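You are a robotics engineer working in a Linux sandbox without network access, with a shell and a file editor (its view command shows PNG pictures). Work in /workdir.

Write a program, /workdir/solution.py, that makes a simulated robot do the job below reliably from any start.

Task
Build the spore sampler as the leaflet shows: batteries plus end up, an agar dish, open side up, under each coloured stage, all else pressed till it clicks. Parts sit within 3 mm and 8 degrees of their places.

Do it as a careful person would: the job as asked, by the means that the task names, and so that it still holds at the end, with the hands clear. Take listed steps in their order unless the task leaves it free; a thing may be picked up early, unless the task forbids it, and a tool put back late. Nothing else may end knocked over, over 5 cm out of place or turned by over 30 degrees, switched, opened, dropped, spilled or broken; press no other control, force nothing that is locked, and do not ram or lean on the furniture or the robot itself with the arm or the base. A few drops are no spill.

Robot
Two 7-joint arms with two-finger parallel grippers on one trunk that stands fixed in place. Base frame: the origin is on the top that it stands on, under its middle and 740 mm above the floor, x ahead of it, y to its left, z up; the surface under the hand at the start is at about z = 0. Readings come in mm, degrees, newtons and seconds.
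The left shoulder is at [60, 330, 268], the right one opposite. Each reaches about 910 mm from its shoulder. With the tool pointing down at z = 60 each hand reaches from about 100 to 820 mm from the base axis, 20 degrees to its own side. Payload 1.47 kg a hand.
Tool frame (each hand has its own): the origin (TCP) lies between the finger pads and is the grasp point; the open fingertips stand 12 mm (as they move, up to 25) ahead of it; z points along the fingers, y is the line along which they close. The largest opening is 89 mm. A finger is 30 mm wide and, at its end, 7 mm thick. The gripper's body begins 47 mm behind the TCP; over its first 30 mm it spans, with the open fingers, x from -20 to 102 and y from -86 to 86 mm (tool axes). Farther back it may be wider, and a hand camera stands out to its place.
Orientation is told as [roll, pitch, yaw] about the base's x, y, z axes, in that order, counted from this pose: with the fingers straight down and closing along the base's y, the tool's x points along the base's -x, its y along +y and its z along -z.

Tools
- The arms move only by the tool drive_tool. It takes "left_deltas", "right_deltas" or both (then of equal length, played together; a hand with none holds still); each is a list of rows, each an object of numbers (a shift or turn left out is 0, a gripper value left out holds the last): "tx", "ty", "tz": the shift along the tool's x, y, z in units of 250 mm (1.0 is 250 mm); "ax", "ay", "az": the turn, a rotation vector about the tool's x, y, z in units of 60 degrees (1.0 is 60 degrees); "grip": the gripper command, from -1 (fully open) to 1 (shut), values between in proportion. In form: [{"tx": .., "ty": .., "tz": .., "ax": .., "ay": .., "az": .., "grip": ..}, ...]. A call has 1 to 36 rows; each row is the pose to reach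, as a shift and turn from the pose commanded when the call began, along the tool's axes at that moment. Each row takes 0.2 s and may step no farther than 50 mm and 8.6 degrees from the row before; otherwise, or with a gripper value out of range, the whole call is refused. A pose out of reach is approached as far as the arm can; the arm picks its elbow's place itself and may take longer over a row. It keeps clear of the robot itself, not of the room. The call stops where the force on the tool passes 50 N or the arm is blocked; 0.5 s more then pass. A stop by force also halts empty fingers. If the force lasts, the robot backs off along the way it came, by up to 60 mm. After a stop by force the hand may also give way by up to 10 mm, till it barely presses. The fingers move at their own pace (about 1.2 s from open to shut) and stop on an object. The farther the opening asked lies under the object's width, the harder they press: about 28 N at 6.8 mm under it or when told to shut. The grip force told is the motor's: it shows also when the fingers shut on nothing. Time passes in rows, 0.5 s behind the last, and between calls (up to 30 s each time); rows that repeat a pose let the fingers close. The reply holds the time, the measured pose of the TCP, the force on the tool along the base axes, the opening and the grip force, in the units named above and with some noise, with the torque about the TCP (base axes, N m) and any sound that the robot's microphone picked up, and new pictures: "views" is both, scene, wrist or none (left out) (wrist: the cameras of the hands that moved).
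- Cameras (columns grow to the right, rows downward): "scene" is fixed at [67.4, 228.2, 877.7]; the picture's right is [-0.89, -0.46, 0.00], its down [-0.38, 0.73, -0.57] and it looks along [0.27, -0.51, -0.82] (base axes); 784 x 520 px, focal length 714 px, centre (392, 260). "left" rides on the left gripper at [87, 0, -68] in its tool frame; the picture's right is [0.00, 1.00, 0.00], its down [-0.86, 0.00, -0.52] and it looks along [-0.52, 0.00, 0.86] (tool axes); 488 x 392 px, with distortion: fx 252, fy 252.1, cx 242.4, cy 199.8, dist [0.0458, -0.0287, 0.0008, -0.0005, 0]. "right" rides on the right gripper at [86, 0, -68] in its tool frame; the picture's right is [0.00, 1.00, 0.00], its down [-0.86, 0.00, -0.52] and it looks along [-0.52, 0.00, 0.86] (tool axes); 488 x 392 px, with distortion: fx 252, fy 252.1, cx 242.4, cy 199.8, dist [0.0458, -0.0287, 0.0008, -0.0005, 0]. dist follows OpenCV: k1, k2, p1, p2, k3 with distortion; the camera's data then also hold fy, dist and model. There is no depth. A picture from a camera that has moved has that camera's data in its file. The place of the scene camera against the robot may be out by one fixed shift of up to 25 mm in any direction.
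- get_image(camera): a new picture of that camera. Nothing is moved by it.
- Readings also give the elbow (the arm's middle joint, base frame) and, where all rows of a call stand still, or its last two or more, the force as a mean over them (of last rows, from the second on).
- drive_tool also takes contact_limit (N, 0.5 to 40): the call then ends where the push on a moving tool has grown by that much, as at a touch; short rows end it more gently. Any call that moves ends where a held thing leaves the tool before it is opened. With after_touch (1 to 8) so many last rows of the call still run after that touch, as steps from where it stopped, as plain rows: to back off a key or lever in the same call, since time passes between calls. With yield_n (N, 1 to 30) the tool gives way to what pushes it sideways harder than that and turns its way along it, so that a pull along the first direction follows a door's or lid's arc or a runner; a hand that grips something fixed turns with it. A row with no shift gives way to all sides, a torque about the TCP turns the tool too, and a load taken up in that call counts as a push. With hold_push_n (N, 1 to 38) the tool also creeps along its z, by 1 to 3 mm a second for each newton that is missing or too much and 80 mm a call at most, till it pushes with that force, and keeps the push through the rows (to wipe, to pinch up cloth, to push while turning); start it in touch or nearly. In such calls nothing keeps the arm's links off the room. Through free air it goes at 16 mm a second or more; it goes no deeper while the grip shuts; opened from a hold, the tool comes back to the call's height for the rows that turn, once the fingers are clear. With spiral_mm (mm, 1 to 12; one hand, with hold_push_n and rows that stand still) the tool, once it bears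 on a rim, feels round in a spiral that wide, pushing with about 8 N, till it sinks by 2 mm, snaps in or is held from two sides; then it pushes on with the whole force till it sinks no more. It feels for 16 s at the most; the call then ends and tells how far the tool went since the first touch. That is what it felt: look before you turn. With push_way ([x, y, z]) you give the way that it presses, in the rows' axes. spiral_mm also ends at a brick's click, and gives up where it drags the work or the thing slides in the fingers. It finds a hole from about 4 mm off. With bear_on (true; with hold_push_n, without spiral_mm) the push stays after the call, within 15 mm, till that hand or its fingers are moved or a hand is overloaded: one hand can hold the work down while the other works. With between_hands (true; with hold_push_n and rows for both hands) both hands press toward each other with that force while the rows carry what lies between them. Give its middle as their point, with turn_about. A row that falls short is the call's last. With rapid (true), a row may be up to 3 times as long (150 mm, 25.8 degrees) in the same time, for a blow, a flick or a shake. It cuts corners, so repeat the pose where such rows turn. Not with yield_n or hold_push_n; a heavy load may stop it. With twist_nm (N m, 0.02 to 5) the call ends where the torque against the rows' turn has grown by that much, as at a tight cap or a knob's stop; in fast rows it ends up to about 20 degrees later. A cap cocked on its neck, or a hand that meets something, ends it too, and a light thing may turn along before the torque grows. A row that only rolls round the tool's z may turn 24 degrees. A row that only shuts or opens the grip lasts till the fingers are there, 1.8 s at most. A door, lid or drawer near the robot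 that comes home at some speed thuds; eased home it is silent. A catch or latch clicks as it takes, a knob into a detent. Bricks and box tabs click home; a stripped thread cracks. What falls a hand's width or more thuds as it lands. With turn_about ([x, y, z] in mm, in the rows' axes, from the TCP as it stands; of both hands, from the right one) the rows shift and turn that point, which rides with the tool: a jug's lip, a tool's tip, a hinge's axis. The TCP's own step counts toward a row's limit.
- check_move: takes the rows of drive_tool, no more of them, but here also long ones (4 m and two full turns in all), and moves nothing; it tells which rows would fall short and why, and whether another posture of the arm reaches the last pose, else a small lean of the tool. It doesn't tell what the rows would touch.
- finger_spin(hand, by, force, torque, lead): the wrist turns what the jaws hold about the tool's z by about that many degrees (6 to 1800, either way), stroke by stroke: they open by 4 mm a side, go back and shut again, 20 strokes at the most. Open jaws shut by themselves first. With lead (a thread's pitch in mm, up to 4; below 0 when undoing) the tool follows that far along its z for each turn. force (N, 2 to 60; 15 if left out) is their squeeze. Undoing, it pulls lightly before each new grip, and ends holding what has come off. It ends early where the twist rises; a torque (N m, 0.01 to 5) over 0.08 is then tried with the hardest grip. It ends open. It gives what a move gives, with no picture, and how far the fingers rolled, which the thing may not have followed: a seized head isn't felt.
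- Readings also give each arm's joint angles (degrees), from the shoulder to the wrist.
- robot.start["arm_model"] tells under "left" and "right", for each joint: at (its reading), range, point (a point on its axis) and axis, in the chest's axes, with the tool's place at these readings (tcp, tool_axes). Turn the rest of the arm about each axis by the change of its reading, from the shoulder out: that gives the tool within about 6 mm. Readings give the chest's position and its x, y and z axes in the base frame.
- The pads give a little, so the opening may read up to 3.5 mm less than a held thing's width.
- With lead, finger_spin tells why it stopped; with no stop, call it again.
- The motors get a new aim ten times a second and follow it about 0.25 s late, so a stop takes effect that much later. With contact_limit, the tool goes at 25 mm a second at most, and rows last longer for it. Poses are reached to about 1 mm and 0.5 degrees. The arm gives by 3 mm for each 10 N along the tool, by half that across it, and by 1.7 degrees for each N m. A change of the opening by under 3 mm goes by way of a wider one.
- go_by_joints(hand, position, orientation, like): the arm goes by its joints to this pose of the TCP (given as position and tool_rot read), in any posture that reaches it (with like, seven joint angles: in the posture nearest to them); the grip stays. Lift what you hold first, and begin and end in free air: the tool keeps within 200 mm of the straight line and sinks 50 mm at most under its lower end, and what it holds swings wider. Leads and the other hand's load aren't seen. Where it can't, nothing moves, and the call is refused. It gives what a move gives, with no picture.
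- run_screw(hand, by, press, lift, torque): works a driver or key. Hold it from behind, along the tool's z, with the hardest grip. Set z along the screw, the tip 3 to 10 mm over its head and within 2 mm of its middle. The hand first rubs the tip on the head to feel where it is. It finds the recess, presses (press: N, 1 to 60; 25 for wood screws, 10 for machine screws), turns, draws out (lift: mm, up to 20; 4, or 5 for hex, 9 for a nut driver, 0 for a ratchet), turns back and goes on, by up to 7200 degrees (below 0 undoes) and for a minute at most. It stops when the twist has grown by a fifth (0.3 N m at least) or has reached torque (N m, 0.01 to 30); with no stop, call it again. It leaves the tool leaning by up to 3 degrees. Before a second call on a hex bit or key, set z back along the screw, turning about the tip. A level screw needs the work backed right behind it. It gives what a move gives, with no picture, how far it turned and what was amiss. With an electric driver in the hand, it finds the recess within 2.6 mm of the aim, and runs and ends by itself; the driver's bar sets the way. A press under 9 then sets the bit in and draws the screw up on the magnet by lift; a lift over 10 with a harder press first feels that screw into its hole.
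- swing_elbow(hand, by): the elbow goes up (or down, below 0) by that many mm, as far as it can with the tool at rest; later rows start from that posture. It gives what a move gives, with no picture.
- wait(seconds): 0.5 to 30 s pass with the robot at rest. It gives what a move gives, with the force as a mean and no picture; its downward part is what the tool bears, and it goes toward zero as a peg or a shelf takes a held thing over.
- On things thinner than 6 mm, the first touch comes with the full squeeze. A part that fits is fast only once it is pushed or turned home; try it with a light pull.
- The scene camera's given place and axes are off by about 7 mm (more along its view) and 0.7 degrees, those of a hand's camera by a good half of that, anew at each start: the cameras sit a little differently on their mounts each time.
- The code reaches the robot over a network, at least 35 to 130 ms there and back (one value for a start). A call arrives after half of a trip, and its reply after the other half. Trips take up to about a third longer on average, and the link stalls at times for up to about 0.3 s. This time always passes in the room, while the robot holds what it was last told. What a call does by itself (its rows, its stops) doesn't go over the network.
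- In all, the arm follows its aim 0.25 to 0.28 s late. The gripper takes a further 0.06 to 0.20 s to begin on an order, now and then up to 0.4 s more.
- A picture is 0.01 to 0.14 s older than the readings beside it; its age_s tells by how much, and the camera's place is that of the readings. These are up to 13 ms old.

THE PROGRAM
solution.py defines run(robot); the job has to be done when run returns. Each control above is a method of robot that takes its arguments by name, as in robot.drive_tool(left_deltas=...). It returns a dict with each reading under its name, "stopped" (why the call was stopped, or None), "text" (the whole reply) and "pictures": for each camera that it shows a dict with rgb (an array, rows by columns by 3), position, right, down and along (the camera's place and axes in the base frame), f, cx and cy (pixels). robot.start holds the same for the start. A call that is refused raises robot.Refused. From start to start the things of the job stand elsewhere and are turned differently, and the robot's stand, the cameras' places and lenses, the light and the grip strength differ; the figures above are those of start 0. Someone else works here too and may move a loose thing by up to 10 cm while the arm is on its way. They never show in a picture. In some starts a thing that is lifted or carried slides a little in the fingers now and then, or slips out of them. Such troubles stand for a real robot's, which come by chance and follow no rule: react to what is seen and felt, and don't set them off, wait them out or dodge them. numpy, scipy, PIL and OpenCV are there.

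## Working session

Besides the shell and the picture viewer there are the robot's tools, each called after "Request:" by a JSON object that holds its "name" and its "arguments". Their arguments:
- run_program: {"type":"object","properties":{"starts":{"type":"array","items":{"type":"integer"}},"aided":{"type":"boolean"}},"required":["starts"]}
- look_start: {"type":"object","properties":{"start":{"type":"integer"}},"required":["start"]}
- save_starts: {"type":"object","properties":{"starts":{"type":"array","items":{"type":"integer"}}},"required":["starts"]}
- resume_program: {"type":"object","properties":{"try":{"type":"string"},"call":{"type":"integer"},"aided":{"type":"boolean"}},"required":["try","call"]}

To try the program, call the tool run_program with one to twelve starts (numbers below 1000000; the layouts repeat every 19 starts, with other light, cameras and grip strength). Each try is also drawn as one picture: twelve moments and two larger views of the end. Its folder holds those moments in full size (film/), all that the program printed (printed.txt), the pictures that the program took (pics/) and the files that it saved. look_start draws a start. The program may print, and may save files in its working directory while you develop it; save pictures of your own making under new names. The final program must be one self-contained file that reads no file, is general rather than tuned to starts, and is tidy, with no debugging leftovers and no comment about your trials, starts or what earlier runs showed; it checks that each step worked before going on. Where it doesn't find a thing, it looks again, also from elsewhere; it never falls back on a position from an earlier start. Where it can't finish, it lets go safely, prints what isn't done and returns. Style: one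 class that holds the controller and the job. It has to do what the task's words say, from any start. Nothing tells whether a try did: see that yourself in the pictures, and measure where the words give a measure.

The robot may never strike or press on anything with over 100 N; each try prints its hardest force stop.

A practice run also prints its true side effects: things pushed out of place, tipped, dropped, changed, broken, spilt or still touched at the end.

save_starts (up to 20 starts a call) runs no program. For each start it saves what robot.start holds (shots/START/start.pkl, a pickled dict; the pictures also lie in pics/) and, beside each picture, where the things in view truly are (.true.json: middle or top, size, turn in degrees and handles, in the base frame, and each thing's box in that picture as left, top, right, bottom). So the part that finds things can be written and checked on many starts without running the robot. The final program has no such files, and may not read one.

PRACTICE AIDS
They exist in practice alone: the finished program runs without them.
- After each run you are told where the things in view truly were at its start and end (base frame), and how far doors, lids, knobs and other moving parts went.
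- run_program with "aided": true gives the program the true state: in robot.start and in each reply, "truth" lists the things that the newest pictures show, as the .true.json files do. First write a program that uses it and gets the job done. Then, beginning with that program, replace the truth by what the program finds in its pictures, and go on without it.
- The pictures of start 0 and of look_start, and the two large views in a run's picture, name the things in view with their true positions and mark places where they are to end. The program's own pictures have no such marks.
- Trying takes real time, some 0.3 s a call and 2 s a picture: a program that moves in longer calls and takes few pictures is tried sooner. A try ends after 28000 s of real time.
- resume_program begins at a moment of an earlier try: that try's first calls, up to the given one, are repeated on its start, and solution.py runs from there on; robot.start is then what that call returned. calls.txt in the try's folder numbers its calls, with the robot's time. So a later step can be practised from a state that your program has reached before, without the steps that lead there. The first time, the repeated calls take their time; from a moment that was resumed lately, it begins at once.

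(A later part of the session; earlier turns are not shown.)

```bash
cd /workdir && ./build.sh final && cat src/10_head.py src/15_geom.py src/17_shapes.py src/18_kit.py
```

```text
1712 solution.py
"""Builds the spore sampler of the leaflet with a two-armed robot.

The hand cameras map the table and are calibrated on the sampler's base. Each part
is then located by fitting its edges, gripped, measured in the fingers, lowered on
its seat by touch and checked. Lengths are in mm, angles in degrees, forces in N.
"""
from collections import Counter
from functools import lru_cache
from itertools import product
from types import SimpleNamespace as Record

import cv2
import numpy as np
from scipy.spatial.transform import Rotation

# ---------------------------------------------------------------------- the robot
HANDS = ("left", "right")
OTHER = {"left": "right", "right": "left"}
SIDE = {"left": 1, "right": -1}
UP = np.array([0.0, 0.0, 1.0])
TOOL_DOWN = np.diag([-1.0, 1.0, -1.0])
FULL_OPENING = 88.8
CAMERA_PLACE = np.array([87.0, 0.0, -68.0])
CAMERA_PITCH = 31.2
CAMERA_AXIS = np.array([-0.518, 0.0, 0.855])
PARK = np.array([-40.0, 760.0, 380.0])
STAND = [  # x, y, half length, half width, rounding, bottom, top
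    (0, 0, 0, 0, 50, 0, 60), (-10, 0, 85, 20, 7, 55, 102), (-15, 0, 15, 0, 24, 95, 900),
    (60, 330, 0, 0, 63, 0, 20), (60, -330, 0, 0, 63, 0, 20),
    (60, 330, 0, 0, 57, 0, 320), (60, -330, 0, 0, 57, 0, 320)]


def unit(v):
    v = np.asarray(v, float)
    return v / (np.linalg.norm(v, axis=-1, keepdims=True) + 1e-12)


def turn(axis, degrees):
    """Rotation matrices about a unit axis, for one angle or an array of them."""
    x, y, z = axis
    k = np.array([[0, -z, y], [z, 0, -x], [-y, x, 0]], float)
    a = np.radians(degrees)[..., None, None]
    return np.eye(3) + np.sin(a) * k + (1 - np.cos(a)) * (k @ k)


def spin(vector):
    """Rotation matrix of a rotation vector in degrees."""
    return turn(unit(vector), np.linalg.norm(vector))


def turn_between(a, b):
    """Rotation vector, in degrees, that takes the axes a to the axes b."""
    return Rotation.from_matrix(b @ np.swapaxes(a, -1, -2)).as_rotvec(degrees=True)


def angle(a, b):
    return np.degrees(np.arccos(np.clip(np.sum(unit(a) * unit(b), -1), -1, 1)))


def heading(v):
    return np.degrees(np.arctan2(v[..., 1], v[..., 0]))


def swing(a, b):
    """The smallest rotation that takes the direction a to the direction b."""
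    axis = np.cross(a, b)
    return turn(unit(axis) if np.linalg.norm(axis) > 1e-9 else (0, 1, 0), angle(a, b))


def tool_axes(yaw, pitch=0.0):
    return turn(UP, yaw) @ turn((0, 1, 0), pitch) @ TOOL_DOWN


def park_pose(hand):
    return PARK * (1, SIDE[hand], 1), tool_axes(SIDE[hand] * 180)


def fingertip(opening):
    """How far the fingertips stand ahead of the TCP: they swing on 55 mm links."""
    return np.sqrt(55 ** 2 - (opening / 2 - 8.9) ** 2) - 30.0


def block(x, y, a, b, r, bottom, top, yaw=0.0, lean=0.0):
    """An obstacle: a rectangle of half sizes a, b, grown by r; it may lean along x."""
    return np.array([[x, y, a, b, r, bottom, top, np.radians(yaw), lean]], float)


def gaps(points, blocks):
    """Distance of each point to the nearest of the blocks; negative inside one."""
    x, y, a, b, r, bottom, top, yaw, lean = blocks.T.astype(np.float32)
    p = np.asarray(points, np.float32)
    z = p[..., 2:3]
    dx, dy = p[..., 0:1] - x - lean * z, p[..., 1:2] - y
    u = np.abs(dx * np.cos(yaw) + dy * np.sin(yaw)) - a
    v = np.abs(dy * np.cos(yaw) - dx * np.sin(yaw)) - b
    side = np.sqrt(np.maximum(u, 0) ** 2 + np.maximum(v, 0) ** 2) + np.minimum(np.maximum(u, v), 0) - r
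    height = np.maximum(z - top, bottom - z)
    outside = np.sqrt(np.maximum(side, 0) ** 2 + np.maximum(height, 0) ** 2)
    return (outside + np.minimum(np.maximum(side, height), 0)).min(-1, initial=999)


def grown(blocks, by):
    return blocks + (0, 0, 0, 0, by, 0, by, 0, 0)


def hoop(r, z, x=0.0, y=0.0):
    """Points along a level circle, each followed by its tangent."""
    a = np.linspace(0, 2 * np.pi, int(np.clip(2 * r, 12, 36)), endpoint=False)
    return np.c_[x + r * np.cos(a), y + r * np.sin(a), z + 0 * a, -np.sin(a), np.cos(a), 0 * a]


def stroke(a, b):
    """Points along a straight edge, each followed by its tangent."""
    along = np.subtract(b, a)
    length = np.sqrt(along @ along)
    count = min(max(int(length / 4), 2), 24)
    points = a + np.outer(np.arange(count) + 0.5, along / count)
    return np.hstack([points, np.tile(along / length, (count, 1))])


def outline(a, b, z, x=0.0):
    corners = [(x + a, b, z), (x - a, b, z), (x - a, -b, z), (x + a, -b, z)]
    return np.vstack([stroke(corners[i - 1], corners[i]) for i in range(4)])


def patch(xs, ys, zs):
    return np.stack(np.meshgrid(xs, ys, zs), -1).reshape(-1, 3).astype(float)


def turned(name, section, **more):
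    """A round part from its section: radius, height and the colour that begins there."""
    corners = np.array([row[:2] for row in section], float)
    inside = np.zeros((400, 160), np.uint8)
    cv2.fillPoly(inside, [np.rint(4 * corners + (0, 32)).astype(np.int32)], 1)
    field = (cv2.distanceTransform(1 - inside, cv2.DIST_L2, 3)
             - cv2.distanceTransform(inside, cv2.DIST_L2, 3)) / 4

    def distance(p):
        rows = (4 * p[..., 2] + 32.5).astype(int).clip(0, 399)
        return field[rows, np.minimum(4 * np.hypot(p[..., 0], p[..., 1]) + 0.5, 159).astype(int)]

    paint, walls = {}, []
    for a, b, row in zip(corners, corners[1:], section):
        if b[1] - a[1] > 3:
            walls.append((a, b))
        for r, z in stroke(a, b)[::2, :2] if len(row) > 2 else ():
            paint[row[2]] = np.vstack([paint.get(row[2], np.zeros((0, 3))), hoop(r, z)[::3, :3]])
    radius, height = corners.max(0)
    edges = np.vstack([hoop(r, z) for r, z in corners if r > 0])
    return Record(**dict(name=name, edges=edges, hull=edges[:, :3], walls=walls, paint=paint,
                         distance=distance, mouth=None, height=height, top=height, radius=radius,
                         tiers=[], lies_at=90, least_clarity=0.26) | more)


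def boxy(name, a, b, height, bevel=(0, 0), wall=0, **more):
    """A box of half sizes a and b. With a wall's thickness, it is open at the bottom."""
    solid = block(0, 0, a, b, 0, 0, height)
    edges = [outline(a, b, 0.5), outline(a - bevel[0], b - bevel[1], height)]
    edges += [stroke((x, y, 0), (x, y, height)) for x in (-a, a) for y in (-b, b)]
    mouth = (a - wall, b - wall) if wall else None
    if mouth:
        edges += [outline(*mouth, 0), outline(*mouth, height - wall - 0.7)]
    return Record(**dict(name=name, edges=np.vstack(edges), hull=patch((-a, a), (-b, b), (0, height)),
                         walls=[], paint={}, distance=lambda points: gaps(points, solid), mouth=mouth,
                         height=height, top=height, radius=0, tiers=[], lies_at=90, least_clarity=0.3) | more)


def thing_at(shape, place, axes):
    """A thing with the middle of its foot at this place."""
    return Record(shape=shape, place=np.array(place, float), axes=axes, tag=object(),
                  hand=None, seated=False, inspected=False)


def middle(thing):
    return thing.place + thing.axes[:, 2] * thing.shape.height / 2


def tilt(thing):
    return angle(thing.axes[:, 2], UP)


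def lowest(thing):
    return thing.place[2] + (thing.shape.hull @ thing.axes[2]).min()


def among(thing, others):
    """Whether one of the others is of the same kind and at about the same place."""
    return any(other.shape is thing.shape and np.linalg.norm(middle(other) - middle(thing)) < 12
               for other in others)


def blocks_of(thing):
    """Upright blocks that enclose a thing."""
    shape, axes = thing.shape, thing.axes
    if shape.tiers and tilt(thing) < 5:
        z = thing.place[2]
        return np.vstack([block(*(thing.place + x * axes[:, 0])[:2], a, b, r, z, z + top, heading(axes[:, 0]))
                          for x, a, b, r, top in shape.tiers])
    yaw = heading(axes[:, 2 if shape.radius else np.abs(axes[2]).argmin()])
    points = (thing.place + shape.hull @ axes.T) @ turn(UP, yaw)
    low, high = points.min(0), points.max(0)
    half = (high - low)[:2] / 2
    r = min(shape.radius * abs(axes[2, 2]), *half)
    return block(*(turn(UP, yaw) @ (low + high))[:2] / 2, *(half - r), r, low[2], high[2], yaw)


def finger_boxes(opening):
    """The corners of the fingers' ends, shanks and links, in the tool's axes."""
    tip, y = fingertip(opening), opening / 2
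    steps = [(0, 7, 0), (0, 9, 12), (0, 16, 42), (-10, 46, 72)]
    levels = [patch((-15.5, 15.5), (y + inner, y + outer), tip - back) for inner, outer, back in steps]
    boxes = [np.vstack(pair) for pair in zip(levels, levels[1:])]
    return boxes + [box * (1, -1, 1) for box in boxes]


@lru_cache
def hand_balls(opening):
    """Balls that enclose the hand at this opening: x, y, z in the tool's axes, and radius."""
    tip, y = fingertip(opening), opening / 2
    knuckle = (0, np.interp(opening, (0, 26, 56, 89), (42, 54, 66, 76)),
               np.interp(opening, (0, 26, 56, 89), (-42, -43, -52, -66)))
    rods = [((-14, y + 1, tip - 1), (14, y + 1, tip - 1), 1, 5),
            ((-14, y + 6, tip - 1), (14, y + 6, tip - 1), 1, 5),
            ((-11, y + 4, tip - 10), (11, y + 4, tip - 10), 4, 3),
            ((-8, y + 7, tip - 22), (8, y + 7, tip - 22), 7.5, 2),
            ((-8, y + 8, tip - 36), (8, y + 8, tip - 36), 8.5, 2),
            ((0, y + 17, tip - 48), knuckle, 12, 3), (knuckle, (0, 42, -95), 12, 3),
            ((0, 12, -67), (0, 36, -67), 22, 2), ((0, 16, -108), (0, 16, -108), 36, 1),
            ((15, 6, -52), (15, 30, -52), 8, 3), ((-15, 6, -52), (-15, 30, -52), 8, 3)]
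    rods += [(np.multiply(a, (1, -1, 1)), np.multiply(b, (1, -1, 1)), r, n) for a, b, r, n in rods]
    rods += [((-39, 0, -92), (-39, 0, -110), 21, 2), ((91, 0, -80), (50, 0, -112), 23, 3),
             ((0, 0, -150), (0, 0, -270), 43, 4)]
    return np.vstack([np.c_[np.linspace(a, b, n), np.full(n, r)] for a, b, r, n in rods])


def changed(thing, **fields):
    return Record(**vars(thing) | fields)


def displaced(thing, shift, twist=np.eye(3)):
    """The thing, turned about its middle and shifted."""
    centre = middle(thing)
    return changed(thing, place=centre + shift + twist @ (thing.place - centre), axes=twist @ thing.axes)


def in_axes(thing, origin, axes):
    return changed(thing, place=(thing.place - origin) @ axes, axes=axes.T @ thing.axes)


def from_axes(thing, origin, axes):
    return changed(thing, place=origin + axes @ thing.place, axes=axes @ thing.axes)


# ---------------------------------------------------------------------- the kit
COLOURS = {  # hue, its tolerance, least and most saturation, least and most brightness
    "purple": (295, 45, 0.3, 1, 0.1, 1), "blue": (218, 18, 0.5, 1, 0.1, 1),
    "green": (115, 42, 0.4, 1, 0.1, 1), "yellow": (51, 12, 0.55, 1, 0.2, 1),
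    "red": (2, 13, 0.55, 1, 0.15, 1), "orange": (20, 7, 0.58, 1, 0.2, 1),
    "amber": (33, 7, 0.66, 1, 0.2, 1), "moss": (110, 55, 0.15, 0.8, 0.05, 0.6),
    "warm": (31, 10, 0.2, 1, 0.2, 1), "wood": (35, 10, 0.24, 0.66, 0.25, 1), "grey": (0, 180, 0, 0.33, 0.25, 1),
    "black": (0, 180, 0, 0.4, 0, 0.45), "dark": (0, 180, 0, 0.7, 0, 0.4), "dyed": (215, 175, 0.45, 1, 0.1, 1)}
STAGES = ("purple", "blue", "green", "yellow", "red")

# sign: what a thing is sought by: a colour, and the height and half sizes of its clearest outline.
SHAPES = {
    colour: turned(
        colour + " stage",
        [(0, 19, colour), (24.8, 19), (24.8, 0.3), (27.9, 0.7, colour), (27.9, 21.8, colour),
         (24.2, 22.3), (24.2, 26.3), (21, 26.3), (20.6, 22.4, colour), (0, 22.4)],
        sign=(colour, 22, 28, 28), tiers=[(0, 0, 0, 28, 22), (0, 0, 0, 24.5, 26.8)],
        grips=[(56, 4, 22)], lead=5, clicks=True, top=22.4)
    for colour in STAGES}
SHAPES.update(
    dish=turned(
        "agar dish",
        [(0, 0, "grey"), (19.4, 0), (19.6, 15), (17.9, 15), (18, 8.7, "warm"), (0, 8.7)],
        sign=("amber", 15, 19, 19), grips=[(39, 7, 15), (39, 2.5, 15)], lead=5, clicks=False),
    cap=turned(
        "dust cap",
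        [(0, 12, "orange"), (10.4, 12), (10.4, 0.3), (13.4, 0.6, "orange"), (13.3, 15.7, "orange"),
         (0, 15.7)],
        sign=("orange", 16, 13.4, 13.4), grips=[(27, 3.5, 16)], lead=12, clicks=True),
    battery=turned(
        "battery",
        [(0, 0.8), (12.8, 0.8, "moss"), (12.9, 33.8), (12.8, 47.6, "grey"), (3.5, 48), (3.4, 49.8),
         (0, 49.8)],
        sign=("grey", 48, 12.8, 12.8), grips=[(26, 40, 47.6), (26, 12, 47.6)], lead=35, clicks=False),
    meter=turned(
        "flow meter",
        [(0, 1.2), (4.7, 1.2, "black"), (4.9, 13.2), (9.3, 13.2, "black"), (9.3, 23),
         (9.2, 67.6, "black"), (9.2, 74.8, "black"), (0, 74.8)],
        sign=("black", 75, 9.2, 9.2), grips=[(18.6, 50, 75), (18.6, 28, 75)], lead=13, clicks=True),
    cone=turned(
        "inlet cone",
        [(7.3, 25, "grey"), (24.8, 10), (24.8, 0), (27.9, 0), (27.9, 11.9, "grey"), (9.9, 26.9),
         (9.7, 39.6), (7.3, 40)],
        sign=("grey", 12, 28, 28), tiers=[(0, 0, 0, r, top) for r, top in
                                           ((28, 16), (23, 21), (17, 27), (10, 40))],
        grips=[(20, 28.3, 40), (56, 2.5, 12)], lead=5, clicks=True, lies_at=123.5, least_clarity=0.18),
    cover=boxy(
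        "battery cover", 21.4, 38.5, 21.2, bevel=(0.1, 0.65), wall=2.8, sign=("black", 22, 21.8, 38.6),
        grips=[(43, 4, 21.6), (77, 4, 21.6)], lead=5, clicks=True,
        paint={"dark": np.vstack([patch((-16, 0, 16), np.linspace(-32, 32, 5), (18, 21.4)),
                                   patch((-21.6, 21.6), np.linspace(-32, 32, 5), (5, 15)),
                                   patch((-12, 12), (-38.7, 38.7), (5, 15))])}))
COVER_SEAM = outline(21.4, 38.5, 18.4)
BASE = boxy(
    "base", 100, 50, 46, sign=("grey", 50, 22.5, 22.5),
    tiers=[(0, 100, 50, 0, 46), (66, 18, 35, 0, 50.5), (-5, 0, 0, 24.5, 51)],
    edges=np.vstack([outline(100, 50, 46.2), hoop(13.5, 45.4, 66, 16), hoop(13.5, 45.4, 66, -16),
                     hoop(5.35, 45.4, -74)]),
    paint={"grey": patch(np.linspace(-92, 40, 9), (-42, -30, 30, 42), 46)})
BOARD = boxy("board", 170, 317, 9, edges=outline(170, 317, 9))
LEAFLET = boxy("leaflet", 0.5, 210, 297, paint={"near busy": patch(-1, np.arange(-200, 201, 10), (20, 50, 80, 110))})

# The leaflet's steps: the part, and the place of its foot in the base's axes.
STEPS = [("battery", (66, 16, 12)), ("battery", (66, -16, 12)), ("cover", (66, 0, 46)),
         *[(kind, (-5, 0, 46 + 22 * i)) for i, colour in enumerate(STAGES) for kind in ("dish", colour)],
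         ("cone", (-5, 0, 156)), ("cap", (-5, 0, 184.3)), ("meter", (-74, 0, 33))]
COUNTS = Counter(kind for kind, _ in STEPS)
CELL, MAP_CORNER, MAP_SIZE = 3.0, (-30.0, -900.0), (260, 600)
MAP_SPOTS = MAP_CORNER + CELL * np.stack(np.meshgrid(*map(np.arange, MAP_SIZE)), -1)
SURE = 0.4
RANGE = 330


def cell_of(points):
    """Column and row on the table's maps."""
    return np.rint((points[..., :2] - MAP_CORNER) / CELL).astype(int).T.tolist()


HOVER, CRUISE, RELEASE, PINCH = 80, 98, 9, 6
STEP, GIVE = 1.08, 0.18  # the finest step of the arm; how far it gives outward per newton of push
ATTEMPTS = 24
GRIP_SLACK = [3, 0.7, 3, 1.5, 6, 1.5]
ROUND = ((-100, 0), (100, 0), (35, 25), (-155, 30), (-35, 0), (155, 0))
# How the fingers may lean against a part, and how far beside their middle its axis then passes.
LEANS = ((0, 0), (15, 5), (30, 10), (30, 0), (45, 10), (45, 0), (45, -4), (60, 0), (60, 10), (70, 10), (88, 10))
RARE_LEANS = tuple(product((8, 22, 30, 37, 45, 52, 66, 79), (11, 4, -2, -8)))
```

```bash
cd /workdir && cat src/20_motion.py src/30_vision.py
```

```text
class SporeSampler:
    """The controller and the job."""

    def __init__(self, robot):
        self.robot = robot
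        self.state = robot.start
        self.chest = np.array(robot.start["chest position"], float)
        self.arms = {hand: self.arm_model(hand) for hand in HANDS}
        self.parked = {hand: self.arm_blocks(hand, self.inverse(hand, *park_pose(hand))[0]) for hand in HANDS}
        self.aim = {hand: self.pose(hand) for hand in HANDS}
        self.mount = {hand: np.zeros(6) for hand in HANDS}
        self.held = dict.fromkeys(HANDS)
        self.clicks = self.unclicked = self.searches = 0
        self.fixtures = np.vstack([block(*row) for row in STAND])
        self.cloths = self.fixtures[:0]
        self.board = self.base = self.seat = None
        self.parts, self.failures, self.phantoms, self.doubted = [], [], [], []
        self.active = None

    # ------------------------------------------------------------------ kinematics
    def arm_model(self, hand):
        """The arm's joints in the base frame, with all of them at zero."""
        model = self.robot.start["arm_model"][hand]
        points = np.array(model["point"] + [model["tcp"]], float) + self.chest
        axes = np.vstack([unit(model["axis"]), model["tool_axes"]])
        for i, reading in enumerate(model["at"]):
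            back = turn(axes[i], -reading)
            points[i + 1:] = points[i] + (points[i + 1:] - points[i]) @ back.T
            axes[i + 1:] = axes[i + 1:] @ back.T
        return Record(shoulder=points[0], links=np.diff(points, axis=0), axes=axes[:7],
                      tool=axes[7:].T, limits=np.array(model["range"], float))

    def forward(self, hand, q):
        """Joint points (the TCP last), joint axes and tool axes for rows of angles."""
        arm = self.arms[hand]
        axes, points = [], [np.tile(arm.shoulder, (len(q), 1))]
        frame = np.tile(np.eye(3), (len(q), 1, 1))
        for i in range(7):
            axes.append(frame @ arm.axes[i])
            frame = frame @ turn(arm.axes[i], q[:, i])
            points.append(points[-1] + frame @ arm.links[i])
        return np.stack(points, 1), np.stack(axes, 1), frame @ arm.tool

    def inverse(self, hand, positions, axes):
        """Elbow-up joint angles for tool poses, and how far each keeps from a limit."""
        arm = self.arms[hand]
        positions, axes = np.reshape(positions, (-1, 3)), np.reshape(axes, (-1, 3, 3))
        out = positions - 200 * axes[:, :, 2] - arm.shoulder
        bearing = np.degrees(np.arctan2(out[:, 1], out[:, 0]))
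        yaw = np.degrees(np.arctan2(-axes[:, 0, 1], axes[:, 1, 1]))
        q = np.tile([0.0, 0, 0, 110, 0, 70, 0], (len(out), 1))
        q[:, 0], q[:, 6] = bearing * arm.axes[0, 2], (bearing - yaw + 180) * arm.axes[6, 2]
        moved = [0, 1, 3, 4, 5, 6]
        for _ in range(16):
            points, joints, tool = self.forward(hand, q)
            miss = np.hstack([positions - points[:, 7], 200 * np.radians(turn_between(tool, axes))])
            if np.abs(miss).max() < 0.1:
                break
            j = np.dstack([np.cross(joints, points[:, 7:] - points[:, :7]), 200 * joints])[:, moved]
            step = np.linalg.solve(j @ j.transpose(0, 2, 1) + 60 * np.eye(6), j @ miss[..., None])
            step = np.degrees(step[..., 0])
            q[:, moved] += step * np.minimum(1, 25 / np.abs(step).max(1, keepdims=True).clip(1e-9))
        q[:, [0, 4, 6]] = (q[:, [0, 4, 6]] + 180) % 360 - 180
        room = np.minimum(q - arm.limits[:, 0], arm.limits[:, 1] - q).min(1)
        room = np.minimum(room, np.minimum(q[:, 3] - 24, np.abs(q[:, 5]) - 4))
        return q, np.where(np.abs(miss).max(1) < 0.5, room, -99)

    # ------------------------------------------------------------------ readings
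    def pose(self, hand):
        axes = Rotation.from_euler("xyz", self.state[hand + "_tool_rot"], degrees=True).as_matrix()
        return np.array(self.state[hand + "_position"], float), axes @ TOOL_DOWN

    def joints(self, hand):
        return np.array(self.state[hand + "_joint angles"], float)

    def opening(self, hand):
        return self.state[hand + "_gripper_width"]

    def force(self, hand):
        return np.array(self.state[hand + "_wrist_force"], float)

    def load(self, hand):
        """The force on the tool and the torque on it in N mm, read at rest."""
        self.take(self.robot.wait(seconds=1))
        return np.array([self.force(hand), 1000 * np.array(self.state[hand + "_torque"])])

    def listen(self, reply):
        """Keep count of the joints that are yet to click, or have come undone."""
        heard = str(reply.get("heard"))
        self.clicks += heard.count("snap")
        self.unclicked = max(self.unclicked + heard.count("pop") - heard.count("snap"), 0)
        return reply

    def take(self, reply):
        self.state = self.listen(reply)
        return reply["stopped"]

    # ------------------------------------------------------------------ moves
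    def drive(self, hand, position, axes=None, pace=40.0, opening=None, rest=0, **options):
        """A straight move of the tool, pace mm to a row. Returns why it stopped, if it did."""
        start, frame = self.aim[hand]
        axes = frame if axes is None else axes
        shift, twist = (position - start) @ frame, turn_between(frame, axes) @ frame
        count = int(np.ceil(max(np.linalg.norm(shift) / pace, np.linalg.norm(twist) / 7, 1)))
        count = min(count, 36 - rest)
        rows = []
        for i in [*range(1, count + 1)] + [count] * rest:
            values = np.r_[shift / 250, twist / 60] * i / count
            rows.append(dict(zip(("tx", "ty", "tz", "ax", "ay", "az"), values.tolist())))
            if opening is not None:
                rows[-1]["grip"] = float(np.clip(1 - 2 * opening / FULL_OPENING, -1, 1))
        try:
            stopped = self.take(self.robot.drive_tool(**{hand + "_deltas": rows}, **options))
        except self.robot.Refused as refusal:
            return str(refusal)
        short = np.linalg.norm(self.pose(hand)[0] - position) > 12
        self.aim[hand] = self.pose(hand) if stopped or short else (np.array(position, float), axes)
        return stopped or ("fell short" if short else None)

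    def shift(self, hand, by, **options):
        return self.drive(hand, self.aim[hand][0] + by, **options)

    def set_opening(self, hand, opening):
        """Move the fingers, and wait for them. The tool is aimed at where it is, so that it stays there."""
        self.drive(hand, self.pose(hand)[0], opening=opening)
        if abs(self.opening(hand) - opening) > 3:
            self.take(self.robot.wait(seconds=0.7))

    def rise(self, hand, level):
        """Lift the empty hand to this height, also if it first loses touch with something."""
        goal = np.r_[self.aim[hand][0][:2], level]
        if self.drive(hand, goal, pace=15):
            self.drive(hand, goal, pace=15)

    def step(self, hand, position, axes):
        """A short move by the joints, which strays less to the side than rows do."""
        return self.go(hand, position, axes, self.joints(hand))

    def go(self, hand, position, axes, q):
        """A straight move of the joints. Returns why it failed, if it did.

        It is made in legs that bow so little that the arm picks no way of its own.
        """
        a, between, b = self.forward(hand, np.linspace(self.joints(hand), q, 3))[0][:, 7]
        bow = between - (a + b) / 2
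        legs = 1 + int(np.sqrt(max(np.linalg.norm(bow) / 150, -bow[2] / 35)))
        stops = np.linspace(self.joints(hand), q, legs + 1)[1:]
        points, _, frames = self.forward(hand, stops)
        points[-1, 7], frames[-1] = position, axes
        for point, frame, like in zip(points[:, 7], frames, stops):
            angles = Rotation.from_matrix(frame @ TOOL_DOWN).as_euler("xyz", degrees=True)
            try:
                stopped = self.take(self.robot.go_by_joints(
                    hand=hand, position=point.tolist(), orientation=angles.tolist(), like=like.tolist()))
            except self.robot.Refused as refusal:
                return str(refusal)
            self.aim[hand] = self.pose(hand) if stopped else (point, frame)
            if stopped:
                return stopped
        return None

    # ------------------------------------------------------------------ pictures
    def view_of(self, hand, picture):
        """A picture freed of distortion, with the state of the hand that took it."""
        lens = np.array([[picture["f"], 0, picture["cx"]],
                         [0, picture.get("fy", picture["f"]), picture["cy"]], [0, 0, 1]], float)
        rgb = np.asarray(picture["rgb"], np.uint8)
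        maps = cv2.initUndistortRectifyMap(lens, np.array(picture.get("dist", [0] * 5), float),
                                           None, lens, rgb.shape[1::-1], cv2.CV_32FC1)
        u, _, v = np.linalg.svd(np.array([picture[k] for k in ("right", "down", "along")], float).T)
        held = self.held[hand] and self.in_room(hand)
        return Record(rgb=cv2.remap(rgb, *maps, cv2.INTER_CUBIC, borderMode=cv2.BORDER_REPLICATE),
                      lens=lens, place=np.array(picture["position"], float), axes=u @ v, hand=hand,
                      tool=self.pose(hand), opening=self.opening(hand), held=held, layers={})

    def snap(self, hand):
        return self.view_of(hand, self.listen(self.robot.get_image(camera=hand))["pictures"][hand])

    def camera(self, view):
        mount = self.mount[view.hand]
        return view.place + view.axes @ mount[:3], view.axes @ spin(mount[3:])

    def project(self, view, points):
        """Pixels and depths of points."""
        eye, axes = self.camera(view)
        p = (points - eye) @ (view.lens @ axes.T).T
        return p[..., :2] / np.maximum(p[..., 2:], 1), p[..., 2]

    def layer(self, view, name):
        """A map of the picture: where it is free of the hand, its edges, or one colour."""
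        if name not in view.layers:
            make = dict(free=self.free_map, edges=self.edge_map, contours=self.contours).get(name)
            view.layers[name] = make(view) if make else self.colour_map(view, name)
        return view.layers[name]

    def free_map(self, view):
        free = np.zeros(view.rgb.shape[:2], np.uint8)
        free[7:-7, 7:-7] = 1
        position, axes = view.tool
        lumps = [position + box @ axes.T for box in finger_boxes(view.opening)]
        if view.held:
            lumps.append(view.held.place + view.held.shape.hull @ view.held.axes.T)
        for lump in lumps:
            hull = cv2.convexHull(self.project(view, lump)[0].clip(-3000, 3000).astype(np.int32))
            cv2.fillConvexPoly(free, hull, 0)
            cv2.polylines(free, [hull], True, 0, 8 if self.mount[view.hand].any() else 36)
        return free

    @staticmethod
    def edge_map(view):
        """Each pixel's edge direction at twice its angle, longer for a clearer edge."""
        image = cv2.GaussianBlur(np.sqrt(view.rgb.astype(np.float32) + 10) * 20, None, 0.7)
        gx, gy = (cv2.Sobel(image, -1, i, 1 - i, scale=0.125) for i in (1, 0))
        xx, yy, xy = (cv2.transform(p, np.ones((1, 3))) for p in (gx * gx, gy * gy, gx * gy))
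        return cv2.GaussianBlur(np.dstack([xx - yy, 2 * xy]) / (xx + yy + 30)[..., None], None, 0.7)

    def contours(self, view):
        """The pixels on sharp edges, and for each a pixel farther along its edge."""
        image = cv2.GaussianBlur((np.sqrt(view.rgb + 10.0) * 15.5).astype(np.uint8), None, 0.7)
        rows, columns = np.nonzero(cv2.Canny(image, 12, 24, L2gradient=True) & self.layer(view, "free"))
        across = np.arctan2(*self.layer(view, "edges")[rows, columns, ::-1].T) / 2
        pixels = np.c_[columns, rows, np.ones(len(rows))]
        return np.stack([pixels, pixels + np.c_[-np.sin(across), np.cos(across), 0 * across]])

    def colour_map(self, view, name):
        if name == "busy":
            return (np.linalg.norm(self.layer(view, "edges"), axis=2) > 0.4).astype(np.uint8)
        if name.startswith("near "):
            return cv2.dilate(self.layer(view, name[5:]), np.ones((11, 11)))
        if "hsv" not in view.layers:
            view.layers["hsv"] = cv2.split(cv2.cvtColor(view.rgb, cv2.COLOR_RGB2HSV_FULL))
        hue, saturation, value = view.layers["hsv"]
        middle_hue, tolerance, *limits = COLOURS[name]
        near = np.abs((np.arange(256) * 360 / 256 - middle_hue + 180) % 360 - 180) <= tolerance
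        least_s, most_s, least_v, most_v = (int(255 * limit) for limit in limits)
        return (near[hue] & (saturation >= least_s) & (saturation <= most_s)
                & (value >= least_v) & (value <= most_v)).astype(np.uint8)

    @staticmethod
    def pick(image, pixels):
        """The map's values at these pixels; those of its border for pixels beyond it."""
        at = (pixels + 0.5).astype(int)
        return image[at[..., 1].clip(0, image.shape[0] - 1), at[..., 0].clip(0, image.shape[1] - 1)]

    # ------------------------------------------------------------------ edge fitting
    def in_sight(self, view, thing, points, grazing, screens=None):
        """Which points of a thing, given in its own axes, neither it nor a screen hides."""
        rays = unit((self.camera(view)[0] - thing.place) @ thing.axes - points)
        steps = np.array([1.5, 3, 5, 8, 12, 17, 23, 30, 40, 55])
        depth = thing.shape.distance(points[:, None] + rays[:, None] * steps[:, None])
        seen = (depth > np.minimum(grazing * steps, 1) - 0.4).all(1)
        if thing.shape.mouth:
            exits = points[:, :2] - rays[:, :2] * points[:, 2:] / np.minimum(rays[:, 2:], -1e-6)
            seen |= (np.abs(exits) < thing.shape.mouth).all(1) & (thing.shape.distance(points) < -1)
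        if screens is not None and len(screens):
            probes = points[seen, None] + rays[seen, None] * np.arange(4, 170, 11)[:, None]
            seen[seen] = gaps(thing.place + probes @ thing.axes.T, screens).min(1) > 0
        return seen

    def edges_seen(self, view, thing, screens=None):
        """The edges that a thing shows in a view: points, pixels and normals in the picture."""
        eye = (self.camera(view)[0] - thing.place) @ thing.axes
        rims = [thing.shape.edges[:0]]
        for (r0, z0), (r1, z1) in thing.shape.walls:
            cosine = (r0 + (r1 - r0) / (z1 - z0) * (eye[2] - z0)) / (np.hypot(*eye[:2]) + 1e-9)
            for side in (-1, 1) if abs(cosine) < 0.95 else ():
                a = np.arctan2(eye[1], eye[0]) + side * np.arccos(cosine)
                out = np.array([np.cos(a), np.sin(a), 0])
                rims.append(stroke(r0 * out + z0 * UP, r1 * out + z1 * UP))
        edges = np.vstack([thing.shape.edges, *rims])
        grazing = np.where(np.arange(len(edges)) < len(thing.shape.edges), 0.06, 0)[:, None]
        edges = edges[self.in_sight(view, thing, edges[:, :3], grazing, screens)]
        points = thing.place + edges[:, :3] @ thing.axes.T
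        pixels, depth = self.project(view, points)
        ahead = self.project(view, points + edges[:, 3:] @ thing.axes.T)[0] - pixels
        good = (np.linalg.norm(ahead, axis=1) * depth > 0.35 * view.lens[0, 0]) & (depth > 20)
        return points[good], pixels[good], unit(ahead[good, ::-1] * (1, -1))

    @staticmethod
    def edge_offsets(view, pixels, normals, reach):
        """How far along its normal the clearest near edge lies from each pixel, and its weight."""
        steps = np.arange(-reach - 1.5, reach + 1.6, 0.5)
        across = pixels[:, None] + steps[:, None] * normals[:, None]
        strip = sum(cv2.remap(view.rgb, (across + side * normals[:, None, ::-1] * (1, -1))
                              .astype(np.float32), None, cv2.INTER_CUBIC).astype(np.float32)
                    for side in (-1, 0, 1)) / 3
        slope = np.sqrt(((strip[:, 2:] - strip[:, :-2]) ** 2).mean(2))
        before, here, after = slope[:, :-2], slope[:, 1:-1], slope[:, 2:]
        merit = (here >= before) * (here > after) * np.sqrt(here)
        merit *= np.exp(-(steps[2:-2] / reach) ** 2)
        at = np.arange(len(pixels)), merit.argmax(1)
        bend = np.minimum(before[at] - 2 * here[at] + after[at], -1e-6)
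        offsets = steps[2:-2][at[1]] + np.clip(0.25 * (before[at] - after[at]) / bend, -0.3, 0.3)
        return offsets, (merit[at] > 0) * np.clip(here[at] / 8 - 0.3, 0, 1)

    def fit(self, thing, views, slack, reaches=(4, 3, 2, 1.5), frame=np.eye(3), calibrate=False):
        """A copy of the thing, moved till its edges lie on those of the pictures.

        slack tells how far it may be off along and about the frame's axes. With
        calibrate, the mount of the camera that took the views is fitted as well.
        """
        thing = Record(**vars(thing))
        screens = self.screens(thing)
        stiffness = 1 / np.r_[slack, [6, 6, 6, 1, 1, 1] if calibrate else []].clip(1e-3) ** 2
        moved = np.r_[np.zeros(6), self.mount[views[0].hand] if calibrate else []]
        for reach in reaches:
            rows, offsets, weights = [np.zeros((0, len(moved)))], [[]], [[]]
            pivot = middle(thing)
            for view in views:
                points, pixels, normals = self.edges_seen(view, thing, screens)
                usable = self.usable(view, thing, pixels)
                if not usable.any():
                    continue
                points, pixels, normals = points[usable], pixels[usable], normals[usable]
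                eye, axes = self.camera(view)
                pull = np.c_[normals, -(normals * pixels).sum(1)] @ view.lens @ axes.T
                pull /= ((points - eye) @ axes[:, 2])[:, None]
                columns = [pull @ frame, np.radians(np.cross(points - pivot, pull)) @ frame]
                if calibrate:
                    columns += [-pull @ axes, -np.radians(np.cross(points - eye, pull)) @ axes]
                offset, weight = self.edge_offsets(view, pixels, normals, reach)
                rows, offsets, weights = rows + [np.hstack(columns)], offsets + [offset], weights + [weight]
            rows, offsets, weights = np.vstack(rows), np.hstack(offsets), np.hstack(weights)
            step, misses = np.zeros(len(moved)), 0.3 * offsets
            for _ in range(4):
                weighted = rows.T * weights / (1 + (3.5 * misses / reach) ** 2)
                step = np.linalg.solve(weighted @ rows + np.diag(stiffness),
                                       weighted @ offsets - stiffness * moved)
                misses = offsets - rows @ step
            moved += step
            twist = spin(frame @ step[3:6])
            thing.place = pivot + frame @ step[:3] + twist @ (thing.place - pivot)
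            thing.axes = twist @ thing.axes
            if calibrate:
                self.mount[views[0].hand] = moved[6:].copy()
        thing.match = (weights * (np.abs(misses) < 0.7)).sum() / max(len(misses), 20)
        return thing

    def usable(self, view, thing, pixels):
        """Which of a thing's pixels lie in the picture, and not behind the hand."""
        if thing.hand == view.hand:
            return ((pixels > 7) & (pixels < np.array(view.rgb.shape[1::-1]) - 8)).all(-1)
        return self.pick(self.layer(view, "free"), pixels) > 0
```

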